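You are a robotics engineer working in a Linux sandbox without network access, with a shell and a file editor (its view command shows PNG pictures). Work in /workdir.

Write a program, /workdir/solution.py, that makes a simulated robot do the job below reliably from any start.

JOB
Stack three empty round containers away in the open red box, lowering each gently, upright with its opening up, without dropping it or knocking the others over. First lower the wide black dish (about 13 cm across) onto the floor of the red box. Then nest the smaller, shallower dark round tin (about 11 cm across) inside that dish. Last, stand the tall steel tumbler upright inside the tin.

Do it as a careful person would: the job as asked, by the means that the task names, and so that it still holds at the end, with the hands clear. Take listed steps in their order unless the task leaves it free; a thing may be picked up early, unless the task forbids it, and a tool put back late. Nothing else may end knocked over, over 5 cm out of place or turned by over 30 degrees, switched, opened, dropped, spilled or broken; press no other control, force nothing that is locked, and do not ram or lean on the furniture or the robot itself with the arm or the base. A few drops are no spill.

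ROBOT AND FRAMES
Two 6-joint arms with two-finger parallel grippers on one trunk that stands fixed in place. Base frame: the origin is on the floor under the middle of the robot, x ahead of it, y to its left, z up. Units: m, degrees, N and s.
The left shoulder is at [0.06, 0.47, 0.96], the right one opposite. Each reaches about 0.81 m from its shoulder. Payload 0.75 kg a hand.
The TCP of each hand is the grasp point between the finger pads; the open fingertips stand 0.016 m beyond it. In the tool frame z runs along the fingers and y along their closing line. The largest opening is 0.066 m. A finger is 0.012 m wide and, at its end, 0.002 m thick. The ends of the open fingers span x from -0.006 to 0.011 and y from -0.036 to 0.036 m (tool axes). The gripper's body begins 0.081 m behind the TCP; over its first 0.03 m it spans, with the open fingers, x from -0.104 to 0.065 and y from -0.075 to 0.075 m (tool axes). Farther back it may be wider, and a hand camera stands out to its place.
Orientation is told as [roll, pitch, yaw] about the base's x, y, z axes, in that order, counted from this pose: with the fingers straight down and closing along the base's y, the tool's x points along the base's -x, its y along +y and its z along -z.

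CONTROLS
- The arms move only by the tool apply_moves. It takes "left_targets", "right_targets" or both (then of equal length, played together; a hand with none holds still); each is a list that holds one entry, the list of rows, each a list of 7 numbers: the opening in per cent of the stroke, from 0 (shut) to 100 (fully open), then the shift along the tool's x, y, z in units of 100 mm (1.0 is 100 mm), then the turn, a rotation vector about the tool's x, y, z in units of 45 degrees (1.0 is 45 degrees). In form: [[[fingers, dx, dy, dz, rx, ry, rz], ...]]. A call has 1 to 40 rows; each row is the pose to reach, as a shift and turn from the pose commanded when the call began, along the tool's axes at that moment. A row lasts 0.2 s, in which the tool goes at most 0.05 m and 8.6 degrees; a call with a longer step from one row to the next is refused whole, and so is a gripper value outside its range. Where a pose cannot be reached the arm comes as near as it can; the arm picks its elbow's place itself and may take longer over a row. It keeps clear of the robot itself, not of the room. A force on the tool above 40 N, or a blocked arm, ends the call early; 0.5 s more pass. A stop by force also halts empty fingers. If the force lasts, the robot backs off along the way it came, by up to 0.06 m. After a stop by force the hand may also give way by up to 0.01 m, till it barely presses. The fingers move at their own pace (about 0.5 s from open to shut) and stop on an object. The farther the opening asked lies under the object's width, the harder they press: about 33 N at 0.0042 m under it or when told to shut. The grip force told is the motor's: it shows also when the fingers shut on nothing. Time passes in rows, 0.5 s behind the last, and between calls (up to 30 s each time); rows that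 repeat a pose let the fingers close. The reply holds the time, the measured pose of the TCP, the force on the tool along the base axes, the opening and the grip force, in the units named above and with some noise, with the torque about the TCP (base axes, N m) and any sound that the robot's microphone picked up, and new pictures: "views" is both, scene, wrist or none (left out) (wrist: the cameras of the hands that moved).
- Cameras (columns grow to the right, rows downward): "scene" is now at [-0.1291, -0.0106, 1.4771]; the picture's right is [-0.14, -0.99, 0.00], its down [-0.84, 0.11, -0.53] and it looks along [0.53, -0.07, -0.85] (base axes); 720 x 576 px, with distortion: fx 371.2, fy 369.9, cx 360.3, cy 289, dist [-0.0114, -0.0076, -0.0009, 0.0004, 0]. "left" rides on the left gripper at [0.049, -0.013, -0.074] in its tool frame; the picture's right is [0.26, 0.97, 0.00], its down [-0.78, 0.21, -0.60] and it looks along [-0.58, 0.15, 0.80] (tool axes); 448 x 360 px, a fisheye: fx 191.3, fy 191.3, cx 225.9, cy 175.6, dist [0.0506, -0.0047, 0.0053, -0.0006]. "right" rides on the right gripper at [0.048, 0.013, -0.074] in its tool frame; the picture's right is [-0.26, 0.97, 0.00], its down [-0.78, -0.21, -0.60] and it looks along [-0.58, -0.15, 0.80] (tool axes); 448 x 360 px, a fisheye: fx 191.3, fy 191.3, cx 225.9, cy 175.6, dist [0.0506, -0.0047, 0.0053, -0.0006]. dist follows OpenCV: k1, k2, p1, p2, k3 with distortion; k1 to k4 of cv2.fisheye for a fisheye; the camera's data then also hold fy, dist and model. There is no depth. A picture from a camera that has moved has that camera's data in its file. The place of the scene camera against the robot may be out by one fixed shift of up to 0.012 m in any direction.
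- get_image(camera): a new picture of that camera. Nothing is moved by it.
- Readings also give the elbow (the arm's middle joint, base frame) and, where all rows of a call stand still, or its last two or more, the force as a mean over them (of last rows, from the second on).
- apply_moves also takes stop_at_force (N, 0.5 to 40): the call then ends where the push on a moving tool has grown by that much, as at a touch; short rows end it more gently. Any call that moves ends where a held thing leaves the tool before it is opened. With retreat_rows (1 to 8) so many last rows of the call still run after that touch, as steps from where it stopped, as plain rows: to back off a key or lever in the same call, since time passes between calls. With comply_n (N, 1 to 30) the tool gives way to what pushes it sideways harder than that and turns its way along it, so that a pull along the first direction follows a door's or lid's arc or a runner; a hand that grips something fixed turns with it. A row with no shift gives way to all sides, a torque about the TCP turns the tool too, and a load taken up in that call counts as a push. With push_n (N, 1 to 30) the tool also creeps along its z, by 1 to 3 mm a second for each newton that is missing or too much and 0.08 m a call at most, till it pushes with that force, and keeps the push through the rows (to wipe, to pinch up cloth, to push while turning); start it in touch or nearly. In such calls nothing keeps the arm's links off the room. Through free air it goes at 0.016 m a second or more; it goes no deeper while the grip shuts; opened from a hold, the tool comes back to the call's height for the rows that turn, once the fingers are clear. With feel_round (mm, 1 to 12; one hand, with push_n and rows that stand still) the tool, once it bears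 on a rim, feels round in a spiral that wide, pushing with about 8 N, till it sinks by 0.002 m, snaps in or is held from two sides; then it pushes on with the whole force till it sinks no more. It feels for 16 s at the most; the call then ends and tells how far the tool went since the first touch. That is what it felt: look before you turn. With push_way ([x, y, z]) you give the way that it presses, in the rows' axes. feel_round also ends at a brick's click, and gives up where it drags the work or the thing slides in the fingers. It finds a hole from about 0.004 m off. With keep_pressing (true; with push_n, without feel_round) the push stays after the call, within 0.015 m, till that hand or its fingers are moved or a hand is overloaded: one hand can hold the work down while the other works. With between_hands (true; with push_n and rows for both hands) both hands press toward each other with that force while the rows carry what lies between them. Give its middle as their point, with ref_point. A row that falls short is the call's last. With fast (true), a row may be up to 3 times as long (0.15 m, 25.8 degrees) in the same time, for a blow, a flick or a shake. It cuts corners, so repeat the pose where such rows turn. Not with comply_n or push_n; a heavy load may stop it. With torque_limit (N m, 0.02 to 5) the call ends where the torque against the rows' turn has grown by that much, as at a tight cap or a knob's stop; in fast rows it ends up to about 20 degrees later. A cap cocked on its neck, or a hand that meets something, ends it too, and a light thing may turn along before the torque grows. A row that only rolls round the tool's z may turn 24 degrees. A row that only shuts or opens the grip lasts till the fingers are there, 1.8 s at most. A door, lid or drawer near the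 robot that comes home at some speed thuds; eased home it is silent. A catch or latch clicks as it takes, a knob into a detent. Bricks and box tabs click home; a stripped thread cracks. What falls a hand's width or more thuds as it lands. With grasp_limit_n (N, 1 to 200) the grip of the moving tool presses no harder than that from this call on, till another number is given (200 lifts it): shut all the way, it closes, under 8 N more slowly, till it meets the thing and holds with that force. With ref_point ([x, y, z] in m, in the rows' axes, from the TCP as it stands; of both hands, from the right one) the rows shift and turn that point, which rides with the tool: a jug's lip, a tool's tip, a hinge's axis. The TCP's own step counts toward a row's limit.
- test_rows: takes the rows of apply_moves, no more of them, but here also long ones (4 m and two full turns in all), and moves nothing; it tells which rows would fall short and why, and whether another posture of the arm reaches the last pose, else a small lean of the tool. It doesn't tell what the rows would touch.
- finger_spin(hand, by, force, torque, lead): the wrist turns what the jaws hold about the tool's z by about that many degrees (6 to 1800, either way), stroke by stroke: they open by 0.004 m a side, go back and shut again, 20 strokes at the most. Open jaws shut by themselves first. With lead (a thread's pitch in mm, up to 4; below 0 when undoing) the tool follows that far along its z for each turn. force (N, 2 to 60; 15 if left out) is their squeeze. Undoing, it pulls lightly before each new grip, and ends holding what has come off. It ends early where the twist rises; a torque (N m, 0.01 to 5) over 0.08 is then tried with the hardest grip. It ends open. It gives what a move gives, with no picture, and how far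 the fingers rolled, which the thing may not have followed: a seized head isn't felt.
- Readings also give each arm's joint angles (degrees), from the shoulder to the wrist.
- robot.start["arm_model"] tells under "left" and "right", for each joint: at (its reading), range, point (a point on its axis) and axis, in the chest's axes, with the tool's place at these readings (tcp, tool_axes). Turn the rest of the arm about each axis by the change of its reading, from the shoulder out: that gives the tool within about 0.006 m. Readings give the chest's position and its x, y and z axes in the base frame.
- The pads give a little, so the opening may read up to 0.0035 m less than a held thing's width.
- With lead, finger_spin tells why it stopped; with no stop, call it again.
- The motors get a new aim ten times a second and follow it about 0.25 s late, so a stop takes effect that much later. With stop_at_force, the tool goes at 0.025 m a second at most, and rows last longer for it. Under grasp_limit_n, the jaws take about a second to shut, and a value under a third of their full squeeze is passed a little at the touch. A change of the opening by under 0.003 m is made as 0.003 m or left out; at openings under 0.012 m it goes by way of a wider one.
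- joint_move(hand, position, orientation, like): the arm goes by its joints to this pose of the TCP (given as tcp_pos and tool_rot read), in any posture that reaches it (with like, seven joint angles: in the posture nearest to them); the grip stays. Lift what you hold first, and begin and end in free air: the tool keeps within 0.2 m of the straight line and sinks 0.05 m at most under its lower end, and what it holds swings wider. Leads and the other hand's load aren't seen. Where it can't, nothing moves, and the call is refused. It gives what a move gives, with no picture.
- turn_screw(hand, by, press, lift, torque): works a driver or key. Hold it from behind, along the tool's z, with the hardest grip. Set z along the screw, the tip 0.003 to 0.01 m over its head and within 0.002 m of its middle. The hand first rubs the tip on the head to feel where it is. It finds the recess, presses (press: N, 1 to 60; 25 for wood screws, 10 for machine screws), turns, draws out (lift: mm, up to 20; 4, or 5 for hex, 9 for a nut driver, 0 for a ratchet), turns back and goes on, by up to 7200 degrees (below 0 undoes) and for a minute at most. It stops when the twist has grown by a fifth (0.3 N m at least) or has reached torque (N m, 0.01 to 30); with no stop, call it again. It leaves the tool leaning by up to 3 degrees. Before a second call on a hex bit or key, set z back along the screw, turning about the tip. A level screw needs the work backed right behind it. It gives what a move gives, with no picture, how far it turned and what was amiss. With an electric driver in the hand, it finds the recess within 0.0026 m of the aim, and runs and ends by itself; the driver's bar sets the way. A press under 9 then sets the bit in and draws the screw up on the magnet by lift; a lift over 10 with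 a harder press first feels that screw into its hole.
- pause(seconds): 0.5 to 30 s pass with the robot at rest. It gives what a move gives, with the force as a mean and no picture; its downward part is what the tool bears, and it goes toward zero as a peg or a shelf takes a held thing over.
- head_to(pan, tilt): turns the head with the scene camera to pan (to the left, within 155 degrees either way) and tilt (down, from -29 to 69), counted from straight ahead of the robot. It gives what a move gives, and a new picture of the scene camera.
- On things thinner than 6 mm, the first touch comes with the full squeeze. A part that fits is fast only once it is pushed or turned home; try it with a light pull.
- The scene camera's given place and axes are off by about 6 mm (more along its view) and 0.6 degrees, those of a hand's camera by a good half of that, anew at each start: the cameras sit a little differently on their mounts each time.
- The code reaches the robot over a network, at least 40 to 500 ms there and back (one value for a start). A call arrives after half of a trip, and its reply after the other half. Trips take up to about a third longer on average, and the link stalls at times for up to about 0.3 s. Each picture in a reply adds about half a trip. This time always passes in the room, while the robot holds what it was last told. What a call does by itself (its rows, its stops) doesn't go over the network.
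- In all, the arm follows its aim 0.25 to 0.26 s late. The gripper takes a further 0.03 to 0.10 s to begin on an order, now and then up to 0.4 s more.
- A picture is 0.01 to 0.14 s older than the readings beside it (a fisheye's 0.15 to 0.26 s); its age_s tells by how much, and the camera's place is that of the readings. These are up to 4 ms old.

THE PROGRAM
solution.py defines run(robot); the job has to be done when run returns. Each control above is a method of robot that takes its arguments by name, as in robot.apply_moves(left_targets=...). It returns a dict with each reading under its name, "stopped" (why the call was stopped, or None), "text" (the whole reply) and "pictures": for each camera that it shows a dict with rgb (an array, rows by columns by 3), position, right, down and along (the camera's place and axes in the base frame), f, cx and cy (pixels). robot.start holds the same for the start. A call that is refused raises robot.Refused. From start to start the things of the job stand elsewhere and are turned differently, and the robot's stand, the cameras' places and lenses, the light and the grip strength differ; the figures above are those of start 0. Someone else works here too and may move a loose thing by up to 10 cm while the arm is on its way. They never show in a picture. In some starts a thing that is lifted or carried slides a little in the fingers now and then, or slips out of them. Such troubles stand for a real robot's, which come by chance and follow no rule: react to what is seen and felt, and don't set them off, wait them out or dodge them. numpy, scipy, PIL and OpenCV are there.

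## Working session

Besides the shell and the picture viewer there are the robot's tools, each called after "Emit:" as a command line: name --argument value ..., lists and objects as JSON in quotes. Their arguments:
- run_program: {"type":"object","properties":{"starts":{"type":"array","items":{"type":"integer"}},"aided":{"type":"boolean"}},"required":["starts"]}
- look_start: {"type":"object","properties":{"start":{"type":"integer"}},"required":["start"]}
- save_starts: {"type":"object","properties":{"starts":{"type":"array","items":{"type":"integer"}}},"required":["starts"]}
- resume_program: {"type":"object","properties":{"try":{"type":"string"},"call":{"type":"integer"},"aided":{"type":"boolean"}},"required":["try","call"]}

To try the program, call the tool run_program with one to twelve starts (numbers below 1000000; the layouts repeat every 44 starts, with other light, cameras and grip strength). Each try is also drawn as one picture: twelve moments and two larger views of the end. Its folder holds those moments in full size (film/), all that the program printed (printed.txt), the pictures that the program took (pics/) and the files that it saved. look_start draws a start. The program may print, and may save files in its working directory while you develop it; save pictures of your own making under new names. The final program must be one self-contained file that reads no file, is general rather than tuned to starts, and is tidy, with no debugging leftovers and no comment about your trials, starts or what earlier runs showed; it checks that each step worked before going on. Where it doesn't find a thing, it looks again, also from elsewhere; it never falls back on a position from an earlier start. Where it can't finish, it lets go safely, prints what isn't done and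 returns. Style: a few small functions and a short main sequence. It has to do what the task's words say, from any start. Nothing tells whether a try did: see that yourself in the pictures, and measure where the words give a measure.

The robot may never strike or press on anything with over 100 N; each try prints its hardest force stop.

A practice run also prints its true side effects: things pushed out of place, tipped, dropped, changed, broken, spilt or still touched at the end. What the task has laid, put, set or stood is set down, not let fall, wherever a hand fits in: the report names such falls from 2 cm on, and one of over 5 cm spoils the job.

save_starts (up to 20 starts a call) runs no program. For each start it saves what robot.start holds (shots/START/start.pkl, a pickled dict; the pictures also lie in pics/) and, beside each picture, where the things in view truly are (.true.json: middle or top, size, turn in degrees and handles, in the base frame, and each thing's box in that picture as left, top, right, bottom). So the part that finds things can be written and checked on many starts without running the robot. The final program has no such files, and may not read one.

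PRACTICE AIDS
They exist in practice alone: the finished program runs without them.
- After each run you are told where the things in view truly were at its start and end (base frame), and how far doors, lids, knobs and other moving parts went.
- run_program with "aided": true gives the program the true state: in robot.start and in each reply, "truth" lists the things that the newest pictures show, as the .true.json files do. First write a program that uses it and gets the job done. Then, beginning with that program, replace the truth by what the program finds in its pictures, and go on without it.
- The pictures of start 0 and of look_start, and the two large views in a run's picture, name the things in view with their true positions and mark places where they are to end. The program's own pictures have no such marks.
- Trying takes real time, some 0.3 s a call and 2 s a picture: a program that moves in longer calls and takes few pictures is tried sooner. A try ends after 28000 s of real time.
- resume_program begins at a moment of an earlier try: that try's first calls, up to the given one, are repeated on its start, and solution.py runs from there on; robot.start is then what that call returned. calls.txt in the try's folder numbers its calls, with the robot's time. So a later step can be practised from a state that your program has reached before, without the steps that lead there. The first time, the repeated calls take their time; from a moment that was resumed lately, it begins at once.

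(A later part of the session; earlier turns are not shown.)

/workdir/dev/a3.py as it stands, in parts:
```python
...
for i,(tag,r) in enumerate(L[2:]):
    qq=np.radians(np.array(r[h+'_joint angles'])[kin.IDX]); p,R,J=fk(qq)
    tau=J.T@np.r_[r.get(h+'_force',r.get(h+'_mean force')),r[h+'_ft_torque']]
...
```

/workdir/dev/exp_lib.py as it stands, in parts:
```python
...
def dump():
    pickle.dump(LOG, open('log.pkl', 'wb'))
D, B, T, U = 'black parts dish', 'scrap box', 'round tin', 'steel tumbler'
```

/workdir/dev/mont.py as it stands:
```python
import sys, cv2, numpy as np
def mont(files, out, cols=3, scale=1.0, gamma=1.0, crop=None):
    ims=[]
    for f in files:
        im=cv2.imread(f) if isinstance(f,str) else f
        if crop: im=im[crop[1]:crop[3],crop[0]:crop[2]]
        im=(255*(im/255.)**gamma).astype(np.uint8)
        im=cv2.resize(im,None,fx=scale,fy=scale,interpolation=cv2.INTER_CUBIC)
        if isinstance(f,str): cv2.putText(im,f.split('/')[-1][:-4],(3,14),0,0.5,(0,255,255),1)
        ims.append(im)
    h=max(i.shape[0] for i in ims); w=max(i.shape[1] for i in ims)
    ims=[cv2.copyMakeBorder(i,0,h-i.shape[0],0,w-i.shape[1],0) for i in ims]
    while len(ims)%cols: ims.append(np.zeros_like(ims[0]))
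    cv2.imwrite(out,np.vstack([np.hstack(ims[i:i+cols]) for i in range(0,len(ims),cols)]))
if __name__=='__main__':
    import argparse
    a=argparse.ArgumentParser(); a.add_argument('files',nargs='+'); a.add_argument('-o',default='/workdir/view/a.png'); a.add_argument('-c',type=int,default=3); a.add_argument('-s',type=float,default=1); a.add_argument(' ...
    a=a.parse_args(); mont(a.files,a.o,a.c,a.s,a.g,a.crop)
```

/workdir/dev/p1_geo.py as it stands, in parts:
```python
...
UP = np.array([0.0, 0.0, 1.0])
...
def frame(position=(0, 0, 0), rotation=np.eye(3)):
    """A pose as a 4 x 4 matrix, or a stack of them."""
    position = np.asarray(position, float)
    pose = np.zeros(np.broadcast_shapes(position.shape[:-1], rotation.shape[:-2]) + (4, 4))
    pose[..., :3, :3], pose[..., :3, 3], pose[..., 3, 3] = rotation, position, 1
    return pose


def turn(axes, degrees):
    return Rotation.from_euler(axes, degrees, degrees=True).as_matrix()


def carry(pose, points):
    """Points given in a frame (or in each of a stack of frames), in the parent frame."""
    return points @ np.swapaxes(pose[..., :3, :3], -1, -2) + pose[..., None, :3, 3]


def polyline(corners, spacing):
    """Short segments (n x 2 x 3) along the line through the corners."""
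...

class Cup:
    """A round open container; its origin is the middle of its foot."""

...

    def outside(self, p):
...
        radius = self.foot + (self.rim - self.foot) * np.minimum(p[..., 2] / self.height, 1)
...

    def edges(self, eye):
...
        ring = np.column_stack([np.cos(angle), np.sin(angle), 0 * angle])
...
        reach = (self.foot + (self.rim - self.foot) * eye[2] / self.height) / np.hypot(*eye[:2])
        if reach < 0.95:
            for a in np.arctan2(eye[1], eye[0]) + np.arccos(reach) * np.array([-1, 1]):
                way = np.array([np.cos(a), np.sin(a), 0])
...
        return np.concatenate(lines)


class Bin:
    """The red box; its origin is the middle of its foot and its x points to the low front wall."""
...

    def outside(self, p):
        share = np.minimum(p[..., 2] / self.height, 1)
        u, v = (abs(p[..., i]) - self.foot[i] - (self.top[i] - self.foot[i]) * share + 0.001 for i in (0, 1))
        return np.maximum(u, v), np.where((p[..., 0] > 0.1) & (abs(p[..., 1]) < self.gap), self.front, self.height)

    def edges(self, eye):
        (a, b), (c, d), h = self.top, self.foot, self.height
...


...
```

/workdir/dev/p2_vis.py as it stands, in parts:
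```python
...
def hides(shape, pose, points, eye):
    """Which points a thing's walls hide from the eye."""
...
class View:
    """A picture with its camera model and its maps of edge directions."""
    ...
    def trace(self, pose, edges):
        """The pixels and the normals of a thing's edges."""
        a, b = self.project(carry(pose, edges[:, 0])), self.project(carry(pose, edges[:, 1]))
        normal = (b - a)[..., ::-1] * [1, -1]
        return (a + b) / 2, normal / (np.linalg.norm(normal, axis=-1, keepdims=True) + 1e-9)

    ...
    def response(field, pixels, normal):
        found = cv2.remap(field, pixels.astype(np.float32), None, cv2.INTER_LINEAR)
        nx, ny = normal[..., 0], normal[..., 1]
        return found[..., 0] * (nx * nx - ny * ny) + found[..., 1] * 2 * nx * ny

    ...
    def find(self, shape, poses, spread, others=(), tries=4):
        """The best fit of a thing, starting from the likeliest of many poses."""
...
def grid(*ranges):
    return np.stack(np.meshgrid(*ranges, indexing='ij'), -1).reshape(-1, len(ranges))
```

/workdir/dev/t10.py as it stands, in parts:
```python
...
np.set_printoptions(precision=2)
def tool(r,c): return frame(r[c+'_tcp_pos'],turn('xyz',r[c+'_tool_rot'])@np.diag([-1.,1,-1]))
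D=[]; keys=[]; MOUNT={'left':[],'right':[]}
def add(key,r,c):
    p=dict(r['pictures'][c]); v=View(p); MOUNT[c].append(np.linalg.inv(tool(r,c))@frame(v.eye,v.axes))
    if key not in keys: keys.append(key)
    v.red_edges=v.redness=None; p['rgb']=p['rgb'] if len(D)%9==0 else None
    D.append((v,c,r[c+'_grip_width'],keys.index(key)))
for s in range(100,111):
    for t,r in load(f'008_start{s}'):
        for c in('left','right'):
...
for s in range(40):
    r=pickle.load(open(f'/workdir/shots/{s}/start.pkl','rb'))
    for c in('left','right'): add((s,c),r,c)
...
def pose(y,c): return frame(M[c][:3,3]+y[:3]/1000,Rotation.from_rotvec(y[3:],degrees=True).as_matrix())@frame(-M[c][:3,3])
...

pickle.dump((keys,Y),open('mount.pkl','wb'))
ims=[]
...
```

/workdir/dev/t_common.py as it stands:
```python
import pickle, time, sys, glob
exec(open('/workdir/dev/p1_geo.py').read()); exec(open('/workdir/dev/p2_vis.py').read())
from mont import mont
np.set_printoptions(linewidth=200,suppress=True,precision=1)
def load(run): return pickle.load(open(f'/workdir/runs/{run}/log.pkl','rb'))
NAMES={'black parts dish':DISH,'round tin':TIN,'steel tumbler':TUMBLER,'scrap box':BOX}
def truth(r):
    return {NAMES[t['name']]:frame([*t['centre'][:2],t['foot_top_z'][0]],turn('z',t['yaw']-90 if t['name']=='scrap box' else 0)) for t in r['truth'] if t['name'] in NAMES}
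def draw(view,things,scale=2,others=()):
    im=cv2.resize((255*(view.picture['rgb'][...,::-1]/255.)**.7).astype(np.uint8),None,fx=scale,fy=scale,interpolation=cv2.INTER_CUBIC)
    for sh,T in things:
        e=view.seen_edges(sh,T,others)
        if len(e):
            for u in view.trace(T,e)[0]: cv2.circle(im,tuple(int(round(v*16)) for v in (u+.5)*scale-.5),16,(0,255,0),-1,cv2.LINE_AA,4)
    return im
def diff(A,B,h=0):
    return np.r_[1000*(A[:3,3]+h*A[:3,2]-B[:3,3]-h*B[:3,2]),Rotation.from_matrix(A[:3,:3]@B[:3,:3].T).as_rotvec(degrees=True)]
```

```bash
cd /workdir/dev; python3 - <<'E'
s=open('p1_geo.py').read()
i=s.index('class Cup:')
s=s[:i]+'''class Cup:
    """A round open container; its origin is the middle of its foot."""

    def __init__(self, name, rim, foot, height, floor):
        self.name, self.rim, self.foot, self.height, self.floor = name, rim, foot, height, floor

    def outside(self, p):
        """How far points lie outside the wall, and how high the wall is there."""
        radius = self.foot + (self.rim - self.foot) * np.minimum(p[..., 2] / self.height, 1)
        return np.hypot(p[..., 0], p[..., 1]) - radius + 0.0003, self.height

    def edges(self, eye):
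        """The rim, the floor's edge, the foot and the two flanks as seen from the eye."""
        angle = np.linspace(0, 2 * np.pi, 65)
        ring = np.column_stack([np.cos(angle), np.sin(angle), 0 * angle])
        lines = [polyline(r * ring + z * UP, 1) for r, z in ((self.rim, self.height), self.floor, (self.foot, 0))]
        reach = (self.foot + (self.rim - self.foot) * eye[2] / self.height) / np.hypot(*eye[:2])
        if reach < 0.95:
            for a in np.arctan2(eye[1], eye[0]) + np.arccos(reach) * np.array([-1, 1]):
                way = np.array([np.cos(a), np.sin(a), 0])
                lines.append(polyline([self.foot * way, self.rim * way + self.height * UP], 0.005))
        return np.concatenate(lines)


class Bin:
    """The red box; its origin is the middle of its foot and its x points to the low front wall."""
    name, height, front, gap = 'red box', 0.125, 0.067, 0.063
    top, foot = (0.116, 0.074), (0.112, 0.070)

    def outside(self, p):
        share = np.minimum(p[..., 2] / self.height, 1)
        u, v = (abs(p[..., i]) - self.foot[i] - (self.top[i] - self.foot[i]) * share + 0.001 for i in (0, 1))
        return np.maximum(u, v), np.where((p[..., 0] > 0.1) & (abs(p[..., 1]) < self.gap), self.front, self.height)

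    def edges(self, eye):
        (a, b), (c, d), h = self.top, self.foot, self.height
        rim = [(-a, 0, h), (-a, b - 0.001, h), (a, b + 0.001, h), (a, self.gap, h), (a, self.gap, self.front), (a, 0, self.front)]
        halves = rim, [(-c, 0, 0), (-c, d, 0), (c, d, 0), (c, 0, 0)], [(c, d, 0), (a, b, h)], [(-c, d, 0), (-a, b, h)]
        return mirrored(np.concatenate([polyline(corners, 0.007) for corners in halves]))


class Fingers:
    """The outline of the open fingertips in the tool's frame."""
    height = 0.0

    def outside(self, p):
        return np.ones(p.shape[:-1]), 0

    def edges(self, eye):
        return mirrored(polyline([(0.0153, 0.0495, -0.018), (0.0085, 0.0334, 0.0172),
                                  (-0.0012, 0.033, 0.0156), (-0.0175, 0.0375, -0.03)], 0.002))


def mirrored(points):
    return np.concatenate([points, points * [1, -1, 1]])


BOX = Bin()
DISH = Cup('dish', rim=0.0655, foot=0.058, height=0.046, floor=(0.0577, 0.0035))
TIN = Cup('tin', rim=0.0527, foot=0.0530, height=0.032, floor=(0.0526, 0.0012))
TUMBLER = Cup('tumbler', rim=0.0368, foot=0.0292, height=0.114, floor=(0.024, 0.003))
'''
open('p1_geo.py','w').write(s)
E
cat > t11.py <<'E'
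from t_common import *
np.set_printoptions(precision=1)
keys,Y=pickle.load(open('mount.pkl','rb'))
def tool(r,c): return frame(r[c+'_tcp_pos'],turn('xyz',r[c+'_tool_rot'])@np.diag([-1.,1,-1]))
err=[];sc=[]
for s in range(40):
    r=pickle.load(open(f'/workdir/shots/{s}/start.pkl','rb'))
    for c in('left','right'):
        v=View(r['pictures'][c]); T=tool(r,c); C=np.linalg.inv(T)@frame(v.eye,v.axes); v.eye,v.axes=np.array([.0487,.0128*(1 if c=='right' else -1),-.0744]),C[:3,:3]
        g=grid(*[np.arange(-.008,.0081,.001)]*3)
        F,q=v.find(Fingers(),frame(g),[.003,.003,.003,.2,.2,.2],tries=1)[0]; err.append(F[:3,3]*1000-Y[keys.index((s,c))][:3]); sc.append(q)
print(np.std(err,0),np.abs(err).max(0),np.sort(sc)[:8].round(2).tolist())
D={sh:[] for sh in NAMES.values()}
for s in range(100,111):
    for t,r in load(f'008_start{s}'):
        if t[:4] in('high','low '):
            c=list(r['pictures'])[0]; sh=NAMES[t.split(' ',1)[1]]; v=View(r['pictures'][c]); T=truth(r).get(sh); K=tool(r,c)
            v.eye=v.eye-K[:3,:3]@Y[keys.index((s,c))][:3]/1000
            g=grid(np.arange(-.024,.025,.003),np.arange(-.024,.025,.003),[-.008,0,.008])
            F,q=v.find(sh,frame(g)@T,[.01,.01,.01,4,4,4])[0]
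            D[sh].append((s,c,v,F,T,K,r[c+'_joint angles'],q))
for sh,L in D.items():
    print(sh.name)
    for a,b in zip(L[::2],L[1::2]):
        out=[]
        for s,c,v,F,T,K,q,sc in(a,b):
            w=K[:3,3]-.2*K[:3,2]-[.06,.47 if c=='left' else -.47,.96]; A=turn('z',np.degrees(np.arctan2(w[1],w[0])))
            if sh is not BOX: T=T.copy(); z=F[:3,2]; F=F.copy(); F[:3,:3]=Rotation.align_vectors([z],[UP])[0].as_matrix()
            K2=T@np.linalg.inv(F)@K
            out.append(np.r_[1000*(K2[:3,3]-K[:3,3])@A,Rotation.from_matrix(K2[:3,:3]@K[:3,:3].T).as_rotvec(degrees=True)@A])
        print(s,c[0],'high',out[0],'low-high',out[1]-out[0],'lean r,t',np.degrees(K[:3,2]@A)[:2].round(),'q',np.array(a[6]).round()[[1,3,4,5]],np.array(b[6]).round()[[1,3,4,5]])
pickle.dump({sh.name:[(x[3],) for x in L] for sh,L in D.items()},open('/tmp/f.pkl','wb'))
a=np.linspace(0,2*np.pi,49); ring=np.column_stack([np.cos(a),np.sin(a),0*a]); R=np.arange(.019,.0301,.001); acc=0
for s,c,v,F,*_ in D[TUMBLER]:
    ok=~hides(TUMBLER,F,carry(F,polyline(.025*ring+.003*UP,1).mean(1)),v.eye)
    acc=acc+np.array([v.response(v.grey_edges,*[x[None] for x in v.trace(F,polyline(r*ring+.003*UP,1))])[0][ok].sum() for r in R])
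print(R*1000,acc)
E
python3 t11.py
```

```text
[0.9 0.9 2.1] [ 6.5  7.  13.8] [0.81, 0.82, 0.84, 0.84, 0.84, 0.84, 0.84, 0.84]
dish
100 r high [-3.7  3.9 -0.1  0.8 -4.1  0. ] low-high [ 8.1 -9.3  1.2  0.8 -0.  -0. ] lean r,t [-10.   6.] q [ 47.  42.   6. 101.] [50. 54.  6. 86.]
101 r high [ -8.2 -12.8   0.6   3.8  -0.2  -0. ] low-high [ 2.   2.4  1.8  0.4 -1.   0. ] lean r,t [-11.   3.] q [37. 58.  3. 95.] [43. 68.  3. 80.]
102 r high [10.1 -8.   4.6 -0.1 -2.2  0. ] low-high [-11.   13.1  -1.6  -1.9  -5.1  -0. ] lean r,t [  0. -11.] q [ 29.  73. -11.  78.] [ 35.  82. -12.  63.]
103 r high [ 4.2  3.6 -0.1  1.3  0.5  0. ] low-high [-1.6 -0.1  2.6 -1.6 -0.4  0. ] lean r,t [-7.  9.] q [30. 71.  8. 86.] [36. 80.  9. 71.]
104 r high [-5.9 -4.9  0.6 -0.8 -1.8 -0. ] low-high [ 1.1  2.3 -1.8 -0.4  0.2  0. ] lean r,t [-6. 11.] q [23. 82. 11. 81.] [30. 90. 12. 66.]
105 r high [ 9.5  2.1 -0.4 -0.7 -0.1  0. ] low-high [-3.9  1.5  1.8 -2.1 -0.5 -0. ] lean r,t [-2. 11.] q [  5. 108.  12.  69.] [ 15. 116.  14.  51.]
106 r high [ 4.4  8.8  4.  -1.6  0.4  0. ] low-high [ -0.7 -13.5  -2.7   0.9   1.   -0. ] lean r,t [8. 6.] q [24. 81.  7. 67.] [31. 89.  8. 51.]
107 r high [-4.9 -3.2  4.2  4.3 -0.6 -0. ] low-high [ 3.3  4.4  0.9 -1.9  0.4  0. ] lean r,t [-8.  8.] q [37. 60.  8. 92.] [42. 70.  8. 76.]
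108 r high [ 4.3  4.   0.1 -1.9  0.4 -0. ] low-high [-2.3  0.9  3.1 -2.  -0.7  0. ] lean r,t [-5. 10.] q [13. 98. 10. 74.] [ 22. 106.  12.  58.]
109 r high [-5.6 -3.7 -1.6  2.9  1.4  0. ] low-high [ 4.3 -4.7  2.8  0.2  2.9 -0. ] lean r,t [  5. -10.] q [ -4. 119. -12.  60.] [  8. 127. -16.  41.]
110 r high [ 2.4  2.2 -0.2 -2.9  2.2 -0. ] low-high [-0.9  6.   0.  -0.7  0.5  0. ] lean r,t [11.  0.] q [ -0. 114.   0.  55.] [ 11. 123.   0.  36.]
tin
100 l high [-6.6 -6.5  6.   1.9 -1.7 -0. ] low-high [ 4.7  5.9 -4.4 -1.2  1.7 -0. ] lean r,t [ 4. -2.] q [12. 98.  3. 66.] [ 23. 106.   3.  47.]
101 l high [-2.4 -4.4  0.6  3.2 -1.7 -0. ] low-high [ 1.   2.3  1.1  0.8  0.7 -0. ] lean r,t [-0.  0.] q [16. 93.  0. 72.] [ 25. 101.  -0.  54.]
102 l high [-2.6 -9.6  5.1 -0.5 -1.2  0. ] low-high [ 0.8  6.2 -3.1 -1.4  0.1  0. ] lean r,t [-1. -0.] q [48. 40.  0. 94.] [51. 55.  0. 75.]
103 l high [ 4.9  3.6  2.4 -3.6  0.3 -0. ] low-high [-3.  -2.6 -0.9  0.5 -0.   0. ] lean r,t [-0.  0.] q [  9. 102.   0.  70.] [ 20. 110.   0.  50.]
104 l high [-2.  13.1  8.3 -3.3  0.3  0. ] low-high [ 0.2 -7.4 -6.6  1.9  1.3 -0. ] lean r,t [-1.  0.] q [56. 29.  0. 98.] [56. 47.  0. 78.]
105 l high [ 0.2 -5.7  6.9  1.3 -1.6  0. ] low-high [ 2.1  3.3 -0.7  0.4  0.9 -0. ] lean r,t [-0.  0.] q [25. 79. -0. 77.] [33. 88. -0. 59.]
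106 l high [10.  10.5  1.9  3.7  2.4 -0. ] low-high [ -4.5 -11.3  -0.5   1.4  -0.2   0. ] lean r,t [-1.  0.] q [40. 53.  0. 87.] [45. 65.  0. 70.]
107 l high [-2.6  7.3  6.9 -3.6 -1.3  0. ] low-high [ 1.4 -8.7 -4.7  1.8 -0.2 -0. ] lean r,t [-0.  0.] q [27. 74.  0. 79.] [35. 84.  0. 61.]
108 l high [ 6.3  5.4  2.  -0.3  1.4 -0. ] low-high [-3.9 -5.5 -0.2 -1.2 -1.9  0. ] lean r,t [-1.  0.] q [  8. 103.  -0.  69.] [ 19. 112.  -0.  50.]
109 l high [ 1.9  8.4 -1.7 -1.5  0.9  0. ] low-high [-0.8 -3.5  1.9  0.6  0.8 -0. ] lean r,t [-0.  0.] q [33. 64.  0. 83.] [40. 74.  0. 66.]
110 l high [-3.4  4.4 -0.7  3.7  0.9 -0. ] low-high [ 2.  -2.3  1.8  2.   0.4 -0. ] lean r,t [-1.  0.] q [25. 78.  0. 77.] [34. 87. -0. 60.]
tumbler
100 l high [ 4.5 -1.8 -4.7  1.1  1.4 -0. ] low-high [-4.   5.1  3.4 -2.2 -0.5  0. ] lean r,t [3. 2.] q [26. 72. -2. 78.] [29. 78. -2. 70.]
101 l high [ 5.3 -1.9 -6.1  2.3  0.1  0. ] low-high [-1.2 -0.2  2.6  0.7  1.  -0. ] lean r,t [ 1. -4.] q [37. 55.  4. 88.] [38. 63.  4. 79.]
102 l high [-4.1  5.  -2.1 -5.6  0.3  0. ] low-high [-0.1 -0.7  0.5 -0.2 -0.1 -0. ] lean r,t [0. 4.] q [40. 53. -4. 88.] [40. 61. -4. 79.]
103 l high [ 2.9 -6.8 -0.3  0.9 -1.3  0. ] low-high [ 0.6  2.8  0.9  0.1  0.6 -0. ] lean r,t [ -6. -21.] q [34. 63. 21. 89.] [36. 69. 21. 82.]
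104 l high [-0.5 -1.4  2.8  1.   1.2  0. ] low-high [ 0.4 -0.1 -0.2  0.1 -0.2  0. ] lean r,t [-4. -1.] q [35. 62.  2. 90.] [35. 68.  2. 81.]
105 l high [4.  0.6 2.5 0.5 1.  0. ] low-high [-4.7  2.7  1.5 -0.8 -1.3 -0. ] lean r,t [3. 1.] q [25. 77. -1. 76.] [26. 83. -1. 68.]
106 l high [ 4.3 -8.4 -8.6  7.9  2.2 -0. ] low-high [-4.4  4.1  2.  -1.7 -0.6  0. ] lean r,t [ 19. -12.] q [43. 48. 13. 70.] [44. 56. 14. 62.]
107 l high [-0.2 -7.2 -4.9  2.  -1.4  0. ] low-high [ 0.9  1.7  1.5  0.5  0.4 -0. ] lean r,t [ 2. -3.] q [ -5. 116.   3.  67.] [ -1. 121.   4.  57.]
108 l high [ 2.   0.4 -4.8  1.6  1.3  0. ] low-high [-8.5  1.9 11.7 -1.6 -2.  -0. ] lean r,t [ 3. -2.] q [  7. 102.   2.  68.] [ 10. 108.   2.  60.]
110 l high [ 2.4  6.3 -4.2  2.   2.1  0. ] low-high [-0.5 -2.1  1.1 -0.7 -0.1 -0. ] lean r,t [ 4. -0.] q [10. 98.  1. 69.] [ 13. 103.   0.  60.]
red box
102 r high [12.1  3.9  3.  -2.6 -1.1  2. ] low-high [-1.7 -2.2 -2.5  0.4  0.4 -1.4] lean r,t [-1. -0.] q [42. 46.  0. 94.] [42. 52.  0. 87.]
103 r high [ 1.8 -4.1 -1.2  2.9  0.7  0.5] low-high [-3.5  1.9 -0.1 -0.5 -1.2 -0.2] lean r,t [-0.  0.] q [37. 54.  0. 90.] [37. 58.  0. 85.]
104 r high [ 0.9  3.5 -1.9 -2.5 -1.1  2.6] low-high [ 0.  -2.6 -0.2  0.6 -0.1 -0.5] lean r,t [-0.  0.] q [36. 56. -0. 89.] [36. 61.  0. 83.]
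106 r high [-3.9  8.  -2.2 -0.6 -2.3  3.4] low-high [-1.3 -0.6 -1.1  0.  -0.8 -0.1] lean r,t [-0.  0.] q [32. 62.  0. 87.] [33. 66.  0. 81.]
109 r high [-7.3  3.6 -4.5  1.5 -0.8 -2.3] low-high [-0.  -1.   0.3  0.3 -0.3 -0.2] lean r,t [-0. -0.] q [33. 61.  0. 87.] [34. 65. -0. 81.]
[19. 20. 21. 22. 23. 24. 25. 26. 27. 28. 29. 30.] [ 88.1  82.8  90.8 130.9 169.8 160.6 128.4 100.1  81.3  78.8  85.3  82.2]
```

```bash
cd /workdir/dev; cat > p3_kin.py <<'E'


# ---------------------------------------------------------------- the arms' geometry

UPPER, FORE, HAND = 0.3059, 0.3000, 0.1997
SHOULDERS = {'left': np.array([0.06, 0.47, 0.96]), 'right': np.array([0.06, -0.47, 0.96])}
DOWN = np.diag([-1.0, 1.0, -1.0])


def wrist_of(pose):
    return pose[..., :3, 3] - HAND * pose[..., :3, 2]


def joints_of(pose, side):
    """Waist, shoulder, elbow and the wrist's three angles (degrees) for a stack of tool poses."""
    w = wrist_of(pose) - SHOULDERS[side]
    d = np.linalg.norm(w, axis=-1)
    waist, slope = np.arctan2(w[:, 1], w[:, 0]), np.arccos(w[:, 2] / d)
    upper = slope - np.arccos(np.minimum((UPPER ** 2 + d * d - FORE ** 2) / (2 * UPPER * d), 1))
    fore = slope + np.arccos(np.minimum((FORE ** 2 + d * d - UPPER ** 2) / (2 * FORE * d), 1))
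    wrist = Rotation.from_euler('ZY', np.column_stack([waist, fore])).inv() * Rotation.from_matrix(pose[:, :3, :3])
    return np.degrees(np.column_stack([waist, upper, fore - upper, wrist.as_euler('ZYZ')]))


def links_of(joints, side):
    """The frame behind each joint, and last the tool's, for one set of joint angles."""
    frames = [frame(SHOULDERS[side])]
    for axis, angle, length in zip('zyyzyzz', [*joints, 0], (0, 0, UPPER, FORE, 0, 0, HAND)):
        frames.append(frames[-1] @ frame(length * UP, turn(axis, angle)))
    return np.array(frames[1:])


def joint_torques(links, force, torque):
    axes = np.array([links[j, :3, column] for j, column in enumerate((2, 1, 1, 2, 1, 2))])
    return (axes * (np.cross(links[6, :3, 3] - links[:6, :3, 3], force) + torque)).sum(1)
E
sed -i "s#exec(open('/workdir/dev/p2_vis.py').read())#exec(open('/workdir/dev/p2_vis.py').read()); exec(open('/workdir/dev/p3_kin.py').read())#" t_common.py
cat >> t_common.py <<'E'
def tool(r,c): return frame(r[c+'_tcp_pos'],turn('xyz',r[c+'_tool_rot'])@DOWN)
E
cat > t12.py <<'E'
from t_common import *
np.set_printoptions(precision=2)
rows=[]
for k,s in enumerate(range(100,111)):
    L=load(f'008_start{s}'); prev={}
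    for t,r in L[1:]:
        bad=[x for x in r if 'reach' in x]
        for h,c in r['cmd'].items():
            if h+'_tcp_pos' not in r: continue
            q,qc=joints_of(np.array([tool(r,h),frame(*c)]),h)
            F=r.get(h+'_force',r.get(h+'_mean force')); M=r.get(h+'_ft_torque',r.get(h+'_mean torque'))
            if M is None: print([x for x in r if h in x]); raise SystemExit
            lk=links_of(q,h); assert abs(lk[6]-tool(r,h)).max()<2e-3
            if h in prev and not np.allclose(prev[h][0],qc) and not bad and t!='jm': rows.append(np.r_[k,q,qc-q,q-prev[h][1],joint_torques(lk,np.array(F),np.array(M))])
            prev[h]=(qc,q)
print([x for x in L[5][1]])
X=np.array(rows); q,e,dq,tau=X[:,1:7],X[:,7:13],X[:,13:19],X[:,19:25]
rho=np.sin(np.radians(q[:,1]))*UPPER+np.sin(np.radians(q[:,1]+q[:,2]))*FORE
for j in range(6):
    A=np.column_stack([tau[:,j],np.ones(len(X)),rho]); m=abs(e[:,j])<5
    c=np.linalg.lstsq(A[m],e[m,j],rcond=None)[0]; print(j,'e=',c,'res',(e[m,j]-A[m]@c).std().round(2),'sd',e[m,j].std().round(2))
    for sg in(1,-1):
        m=sg*dq[:,j]>.8; c=np.polyfit(rho[m],tau[m,j],1); r=tau[m,j]-np.polyval(c,rho[m])
        print('   dir',sg,m.sum(),'tau',tau[m,j].mean().round(2),'sd',tau[m,j].std().round(2),'vs rho',c,r.std().round(2),np.array([r[X[m,0]==k].mean() for k in range(11) if (X[m,0]==k).any()]) if j<3 else '')
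E
python3 t12.py
```

```text
['stopped', 'text', 'time_s', 'left_tcp_pos', 'left_tool_rot', 'left_force', 'left_ft_torque', 'left_grip_width', 'left_finger_force', 'left_joint angles', 'left_elbow', 'right_tcp_pos', 'right_tool_rot', 'right_force', 'right_ft_torque', 'right_grip_width', 'right_finger_force', 'right_joint angles', 'right_elbow', "right joints allow a turn about the tool's z of", 'chest position', 'chest axes', 'head pan, tilt', 'truth', 'pictures', 'cmd']
0 e= [-0.11  0.24 -0.49] res 0.15 sd 0.17
   dir 1 42 tau -0.22 sd 0.47 vs rho [ 1.03 -0.68] 0.47 [-0.36 -0.09 -0.19  0.31  0.2  -0.14  0.31  0.15 -0.24 -0.02 -0.21]
   dir -1 40 tau 0.27 sd 0.46 vs rho [-0.49  0.48] 0.46 [ 0.03 -0.    0.13  0.41 -0.33 -0.15  0.14 -0.21 -0.22 -0.05  0.13]
1 e= [-0.14 -1.05 -0.6 ] res 1.01 sd 1.07
   dir 1 80 tau -0.32 sd 2.41 vs rho [10.3  -5.03] 2.29 [-0.2  -0.59  0.5  -0.41  0.88 -0.32  0.13  0.17  0.1  -0.15  0.17]
   dir -1 109 tau 0.94 sd 2.08 vs rho [-9.53  5.12] 1.97 [-0.   -0.01 -0.27 -0.03 -0.44  0.36 -0.03 -0.17  0.18 -0.47  0.69]
2 e= [-0.1  -0.25 -0.42] res 0.41 sd 0.6
   dir 1 143 tau -4.16 sd 1.71 vs rho [-3.63 -2.5 ] 1.69 [-0.34  0.18 -0.55  0.69 -0.8   0.23 -0.12  0.51  0.21 -0.01  0.3 ]
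   dir -1 128 tau 4.05 sd 1.83 vs rho [8.52 0.04] 1.72 [ 0.52 -0.26  0.26 -0.66  0.24 -0.53  0.61 -0.53 -0.03  0.33 -0.07]
3 e= [ 0.02  0.09 -0.18] res 0.14 sd 0.14
   dir 1 6 tau 0.23 sd 0.22 vs rho [0.32 0.1 ] 0.22 
   dir -1 6 tau -0.32 sd 0.23 vs rho [-0.14 -0.26] 0.23 
4 e= [ 0.06 -0.1   0.48] res 0.43 sd 0.46
   dir 1 142 tau 1.53 sd 2.02 vs rho [10.87 -3.61] 1.86 
   dir -1 130 tau -2.22 sd 1.9 vs rho [-7.87  1.47] 1.83 
5 e= [-2.42  0.08 -0.23] res 0.23 sd 0.25
   dir 1 61 tau -0.01 sd 0.04 vs rho [-0.15  0.05] 0.04 
   dir -1 58 tau 0.02 sd 0.04 vs rho [ 0.17 -0.06] 0.04 
```

```bash
cd /workdir/dev; cat > t12.py <<'E'
from t_common import *
np.set_printoptions(precision=2)
rows=[]
for k,s in enumerate(range(100,111)):
    L=load(f'008_start{s}'); prev={}
    for i,(t,r) in enumerate(L[1:]):
        bad=[x for x in r if 'reach' in x]
        for h,c in r['cmd'].items():
            if h+'_tcp_pos' not in r: continue
            q,qc=joints_of(np.array([tool(r,h),frame(*c)]),h)
            F=np.array(r.get(h+'_force',r.get(h+'_mean force'))); M=np.array(r.get(h+'_ft_torque'))
            lk=links_of(q,h); A=lk[0,:3,:3]
            if h in prev and not np.allclose(prev[h][0],qc) and not bad and t!='jm':
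                rows.append(np.r_[k,q,qc-q,q-prev[h][1],joint_torques(lk,F,0*M),F@A,M@A,joint_torques(lk,F,-np.cross(lk[6,:3,3]-lk[4,:3,3],F))])
                if s==103 and i<22: print(h[0],t[:4],'q',q[1:3].round(),'dq',(q-prev[h][1])[[0,1,2,4]].round(1),'e',(qc-q)[[0,1,2,4]],'F',F@A,'M',M@A,'tau',rows[-1][19:22])
            prev[h]=(qc,q)
X=np.array(rows); q,e,dq,tau,tw=X[:,1:7],X[:,7:13],X[:,13:19],X[:,19:25],X[:,31:37]
for j in range(3):
  for A in (np.c_[tau[:,j],np.ones(len(X))],np.c_[tw[:,j],np.ones(len(X))],np.c_[tau[:,:3],tw[:,:3],X[:,25:31],np.ones(len(X))]):
    m=abs(e[:,j])<5; c=np.linalg.lstsq(A[m],e[m,j],rcond=None)[0]; print(j,'e=',c,'res',(e[m,j]-A[m]@c).std().round(2),'sd',e[m,j].std().round(2))
E
python3 t12.py
```

```text
r high q [41. 60.] dq [ 0.1  0.8  1.6 -3.2] e [ 0.14 -0.34  0.23 -0.31] F [ 2.97 -1.55  5.9 ] M [-0.12  0.4   0.02] tau [-0.82 -2.84 -2.34]
r low  q [47. 69.] dq [  0.1   6.2   9.1 -15.2] e [-0.01 -0.09 -0.23 -0.04] F [ 3.48 -1.27  5.  ] M [-0.08  0.37  0.11] tau [-0.7  -2.76 -2.37]
r to q [46. 67.] dq [ 0.  -0.7 -1.9  5.2] e [-0.05 -2.53 -0.91  0.52] F [ 0.19 -0.6  -8.  ] M [ 0.09 -0.38 -0.08] tau [-0.29  3.69  1.87]
r to q [46. 66.] dq [-0.  -0.8 -0.9  1.6] e [-0.02 -2.42 -0.88  0.46] F [ 2.98 -0.86 -8.  ] M [ 0.12 -0.36 -0.06] tau [-0.49  3.43  1.05]
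r to q [40. 75.] dq [ 0.1 -5.5  8.6 -3.4] e [-0.08 -2.53  0.09 -0.1 ] F [19.28 -1.12 -3.  ] M [0.02 0.4  0.03] tau [-1.06 -0.39 -5.49]
r to q [40. 75.] dq [-2.2 -0.1  0.1 -0.1] e [-0.38 -2.44 -0.03  0.32] F [10.28  1.06 -5.5 ] M [ 0.08 -0.38 -0.16] tau [ 0.17  1.5  -1.99]
r to q [43. 66.] dq [ 2.1  3.3 -8.8  3.6] e [-0.12 -0.18 -0.73  0.27] F [-18.62  -0.6   -0.6 ] M [-0.05 -0.38 -0.03] tau [0.27 1.66 5.67]
r to q [42. 59.] dq [-0.  -1.1 -7.7 10.8] e [-0.09 -2.42 -1.    0.56] F [ 0.2  0.1 -7.2] M [ 0.12 -0.31 -0.03] tau [0.04 3.36 1.83]
l high q [20. 90.] dq [-0.1  1.1  1.4 -3.3] e [ 0.01  0.08  0.11 -0.41] F [2.08 0.81 6.1 ] M [-0.14  0.33  0.01] tau [ 0.31 -2.4  -2.34]
l low  q [31. 99.] dq [ -0.1  10.9   8.8 -19.5] e [ 0.1   0.04  0.06 -0.54] F [ 3.06 -0.34  6.4 ] M [-0.07  0.34  0.01] tau [-0.13 -2.88 -2.66]
l to q [29. 98.] dq [ 0.  -2.8 -1.2  5.9] e [ 0.09 -1.77 -0.89  0.35] F [-0.61 -0.53 -9.1 ] M [-0.01 -0.3  -0.03] tau [-0.2   3.52  2.36]
l to q [28. 97.] dq [ 0.  -0.8 -0.6  1.5] e [ 0.09 -1.94 -0.94  0.58] F [-1.67  0.84 -9.5 ] M [-0.01 -0.32 -0.03] tau [0.32 3.78 2.88]
l to q [ 25. 101.] dq [-3.4 -3.1  3.6 -0.8] e [-0.   -1.91  0.07 -0.18] F [15.32  1.04 -3.  ] M [-0.07  0.35  0.04] tau [ 0.38 -0.36 -5.01]
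l to q [ 22. 105.] dq [ 1.8 -2.6  3.8 -1.3] e [ 0.26 -1.74 -0.16 -0.03] F [14.7  -1.11 -2.5 ] M [-0.08  0.34  0.08] tau [-0.39 -0.51 -4.97]
l to q [26. 97.] dq [ 1.5  3.8 -7.4  2.4] e [ 0.21  0.01 -0.91  0.23] F [-14.13  -0.6    0.1 ] M [-0.07 -0.33  0.03] tau [-0.22  1.19  5.1 ]
l to q [21. 89.] dq [ 0.1 -4.3 -8.3 14.5] e [ 0.14 -2.14 -0.84  0.45] F [ 0.22 -0.2  -8.7 ] M [-0.03 -0.26  0.04] tau [-0.08  3.34  2.3 ]
0 e= [-0.11  0.01] res 0.16 sd 0.17
0 e= [-0.22  0.  ] res 0.15 sd 0.17
0 e= [ 0.09 -0.02 -0.02  0.09  0.03  0.03 -0.01 -0.17  0.01 -0.09 -0.    0.63  0.01] res 0.14 sd 0.17
1 e= [-0.11 -1.35] res 1.02 sd 1.07
1 e= [-0.38 -0.99] res 0.38 sd 1.07
1 e= [ 0.11 -0.14 -0.    0.44 -0.25 -0.11 -0.03 -0.25 -0.01 -0.02 -0.8   0.54 -0.98] res 0.36 sd 1.07
2 e= [-0.09 -0.45] res 0.4 sd 0.6
2 e= [-0.22 -0.38] res 0.36 sd 0.6
2 e= [-0.03  0.29  0.16  0.1  -0.26 -0.39  0.09 -0.02  0.   -0.28  0.05 -0.45 -0.39] res 0.35 sd 0.6
```

```bash
cd /workdir/dev; python3 - <<'E'
s=open('p3_kin.py').read()
i=s.index('def joint_torques')
s=s[:i]+'''def joint_torques(links, force, torque):
    """The motors' spare torques: the arm's three show in the force, the wrist's three in the torque."""
    axes = np.array([links[j, :3, column] for j, column in enumerate((2, 1, 1, 2, 1, 2))])
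    return (axes * np.vstack([np.cross(links[3, :3, 3] - links[:3, :3, 3], force), [torque] * 3])).sum(1)
'''
open('p3_kin.py','w').write(s)
E
cat > t12.py <<'E'
from t_common import *
np.set_printoptions(precision=2)
rows=[]
for k,s in enumerate(range(100,111)):
    L=load(f'008_start{s}'); prev={}
    for i,(t,r) in enumerate(L[1:]):
        bad=[x for x in r if 'reach' in x]
        for h,c in r['cmd'].items():
            if h+'_tcp_pos' not in r: continue
            q,qc=joints_of(np.array([tool(r,h),frame(*c)]),h)
            F=np.array(r.get(h+'_force',r.get(h+'_mean force'))); M=np.array(r.get(h+'_ft_torque'))
            if h in prev and not np.allclose(prev[h][0],qc) and not bad and t!='jm':
                rows.append(np.r_[k,q,qc-q,q-prev[h][1],joint_torques(links_of(q,h),F,M)])
            prev[h]=(qc,q)
X=np.array(rows); q,e,dq,tau=X[:,1:7],X[:,7:13],X[:,13:19],X[:,19:25]
rho=np.sin(np.radians(q[:,1]))*UPPER+np.sin(np.radians(q[:,1]+q[:,2]))*FORE
for j in range(6):
    for sg in(1,-1):
        m=(sg*dq[:,j]>.8)&(abs(e[:,j])<5); c=np.polyfit(rho[m]-.5,tau[m,j],1); r=tau[m,j]-np.polyval(c,rho[m]-.5); c2=np.polyfit(rho[m]-.5,e[m,j],1)
        print(j,'dir',sg,m.sum(),'tau',tau[m,j].mean().round(2),'sd',tau[m,j].std().round(2),'vs rho',c,r.std().round(2),'e',c2,np.array([r[X[m,0]==k].mean() for k in range(11) if (X[m,0]==k).any()]) if j<3 else '')
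for t,r in load('009_start0')[2:]:
    h='right'; q,qc=joints_of(np.array([tool(r,h),frame(*r['cmd'][h])]),h); F=np.array(r.get(h+'_force',r.get(h+'_mean force'))); M=np.array(r.get(h+'_ft_torque',r.get(h+'_mean torque',[0,0,0])))
    print(t,r['time_s'],q[[0,1,2,4]],'e',(qc-q)[[0,1,2,4]],'tau',joint_torques(links_of(q,h),F,M)[[0,1,2,4]])
E
python3 t12.py
```

```text
0 dir 1 42 tau -0.36 sd 0.19 vs rho [ 0.25 -0.35] 0.19 e [-0.61  0.13] [-0.06 -0.01 -0.13  0.01  0.16 -0.16  0.09  0.1  -0.08  0.07 -0.09]
0 dir -1 40 tau 0.31 sd 0.23 vs rho [-0.77  0.27] 0.22 e [-0.35 -0.21] [ 0.21 -0.01  0.08  0.15 -0.14 -0.   -0.06 -0.1  -0.03 -0.26  0.1 ]
1 dir 1 80 tau -1.97 sd 0.5 vs rho [-1.55 -2.03] 0.49 e [-0.57 -0.2 ] [-0.04 -0.1   0.05 -0.11 -0.05  0.11  0.07  0.26  0.12 -0.23 -0.02]
1 dir -1 109 tau 3.43 sd 0.51 vs rho [4.41 3.7 ] 0.4 e [-4.44 -2.58] [ 0.25  0.01 -0.1  -0.14  0.05 -0.06  0.09 -0.12 -0.06 -0.01  0.1 ]
2 dir 1 143 tau -1.87 sd 0.34 vs rho [ 1.74 -1.8 ] 0.31 e [-0.84  0.01] [-0.22 -0.08  0.14  0.15 -0.01  0.04 -0.06  0.06 -0.03 -0.09  0.04]
2 dir -1 127 tau 2.35 sd 0.4 vs rho [-2.42  2.27] 0.36 e [-0.03 -0.9 ] [ 0.23  0.04 -0.24 -0.21  0.15 -0.04  0.13 -0.03  0.06 -0.08  0.03]
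3 dir 1 6 tau -0.09 sd 0.02 vs rho [ 0.   -0.09] 0.02 e [-0.53  0.15] 
3 dir -1 6 tau 0.06 sd 0.08 vs rho [-0.47  0.02] 0.07 e [ 0.08 -0.09] 
4 dir 1 142 tau -0.35 sd 0.05 vs rho [ 0.1  -0.34] 0.05 e [0.34 0.37] 
4 dir -1 130 tau 0.35 sd 0.06 vs rho [-0.15  0.35] 0.06 e [ 0.98 -0.13] 
5 dir 1 61 tau -0.01 sd 0.04 vs rho [-0.15 -0.02] 0.04 e [-0.24  0.15] 
5 dir -1 58 tau 0.02 sd 0.04 vs rho [0.17 0.03] 0.04 e [-0.2  -0.23] 
jm 4.5 [39.55 42.23 46.58 92.69] e [-0.18 -0.22 -0.96 -0.32] tau [-0.14 -1.77  1.79  0.45]
to 5.7 [39.5  42.38 51.5  86.82] e [-0.13 -0.3  -0.26 -0.14] tau [ 0.24 -2.12 -1.96  0.42]
to 6.8 [39.51 42.59 51.82 86.3 ] e [-0.15 -0.47 -0.08 -0.16] tau [ 0.76 -2.48 -1.79  0.47]
to 8.0 [39.47 42.6  52.33 85.77] e [-0.1  -0.43 -0.1  -0.17] tau [-0.12 -2.02 -1.89  0.46]
to 9.1 [39.49 42.69 52.6  85.31] e [-0.13 -0.46  0.11 -0.25] tau [-0.52 -2.61 -2.22  0.44]
to 10.4 [39.45 42.67 53.45 84.67] e [-0.08 -0.38 -0.28 -0.14] tau [ 0.18 -2.46 -2.08  0.44]
to 11.6 [39.45 42.73 53.63 84.24] e [-0.08 -0.37  0.01 -0.24] tau [ 0.4  -1.89 -1.76  0.45]
to 12.7 [39.44 42.84 53.78 84.08] e [-0.07 -0.46  0.   -0.25] tau [ 0.16 -2.05 -2.01  0.44]
to 13.9 [39.44 42.79 53.98 83.93] e [-0.07 -0.38 -0.05 -0.27] tau [ 0.56 -1.98 -1.43  0.44]
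to 15.1 [39.43 42.98 53.95 83.97] e [-0.06 -0.54  0.13 -0.49] tau [ 0.15 -2.3  -0.74  0.41]
to 16.3 [39.4  42.99 54.14 83.58] e [-0.03 -0.52  0.09 -0.27] tau [ 0.05 -2.04 -2.1   0.45]
p 17.9 [39.39 43.05 54.12 83.63] e [-0.02 -0.59  0.11 -0.32] tau [ 1.   -2.29 -2.06  0.39]
p 21.0 [39.37 43.05 54.3  83.55] e [-0.   -0.58 -0.08 -0.24] tau [ 0.06 -2.12 -1.41  0.32]
p 29.9 [39.3  43.14 54.44 83.42] e [ 0.07 -0.67 -0.21 -0.12] tau [ 0.24 -1.44 -0.5   0.17]
to 31.1 [39.31 43.17 54.36 83.86] e [ 0.06 -0.84 -0.88  0.32] tau [-0.05 -0.21  2.44 -0.47]
to 32.3 [39.31 43.19 53.35 84.96] e [ 0.06 -0.96 -0.64  0.11] tau [ 0.21 -0.1   2.55 -0.46]
to 33.5 [39.29 43.14 52.89 85.57] e [ 0.08 -1.   -0.98  0.39] tau [-0.24  0.5   2.51 -0.44]
to 34.7 [39.28 43.18 52.11 86.61] e [ 0.09 -1.12 -1.03  0.25] tau [ 0.18  0.96  2.5  -0.45]
to 35.9 [39.29 43.21 51.19 87.51] e [ 0.08 -1.2  -0.97  0.27] tau [ 0.11  0.96  2.46 -0.48]
to 37.1 [39.28 43.2  50.39 88.41] e [ 0.09 -1.24 -1.07  0.3 ] tau [ 0.75  0.67  2.29 -0.47]
to 38.3 [39.27 43.22 48.92 89.76] e [ 0.1  -1.27 -0.53 -0.1 ] tau [ 0.39  0.08  2.09 -0.47]
to 39.6 [39.3  43.25 48.07 90.58] e [ 0.07 -1.3  -0.63  0.03] tau [ 0.65  0.28  2.17 -0.42]
to 40.8 [39.2  43.27 40.06 98.16] e [ 0.17 -0.45 -1.58  0.53] tau [ 0.34 -0.26  2.01 -0.35]
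p 42.3 [39.18 43.31 39.59 98.5 ] e [ 0.19 -0.49 -1.1   0.19] tau [ 0.5  -0.49  1.73 -0.45]
p 45.2 [39.15 43.3  39.52 98.48] e [ 0.21 -0.48 -1.03  0.21] tau [ 0.39 -0.53  1.29 -0.37]
p 54.2 [39.13 43.35 39.32 98.63] e [ 0.24 -0.53 -0.83  0.06] tau [-0.08 -0.62  0.29 -0.22]
to 55.7 [39.03 43.26 53.42 85.12] e [ 0.34 -1.01 -0.56 -0.23] tau [ 0.12  0.79 -1.75  0.35]
p 57.7 [39.02 43.21 53.83 84.76] e [ 0.35 -0.96 -0.97  0.13] tau [ 0.45  1.05 -1.52  0.45]
to 59.0 [38.98 43.33 39.44 98.43] e [ 0.39 -0.51 -0.96  0.26] tau [ 0.32 -1.19  1.8  -0.37]
to 63.0 [39.27 43.21 53.24 84.95] e [ 0.1  -0.96 -0.38 -0.06] tau [ 0.12 -0.18 -1.99  0.45]
p 65.0 [39.26 43.24 53.29 84.97] e [ 0.11 -0.99 -0.43 -0.08] tau [-0.19  0.01 -1.6   0.46]
```

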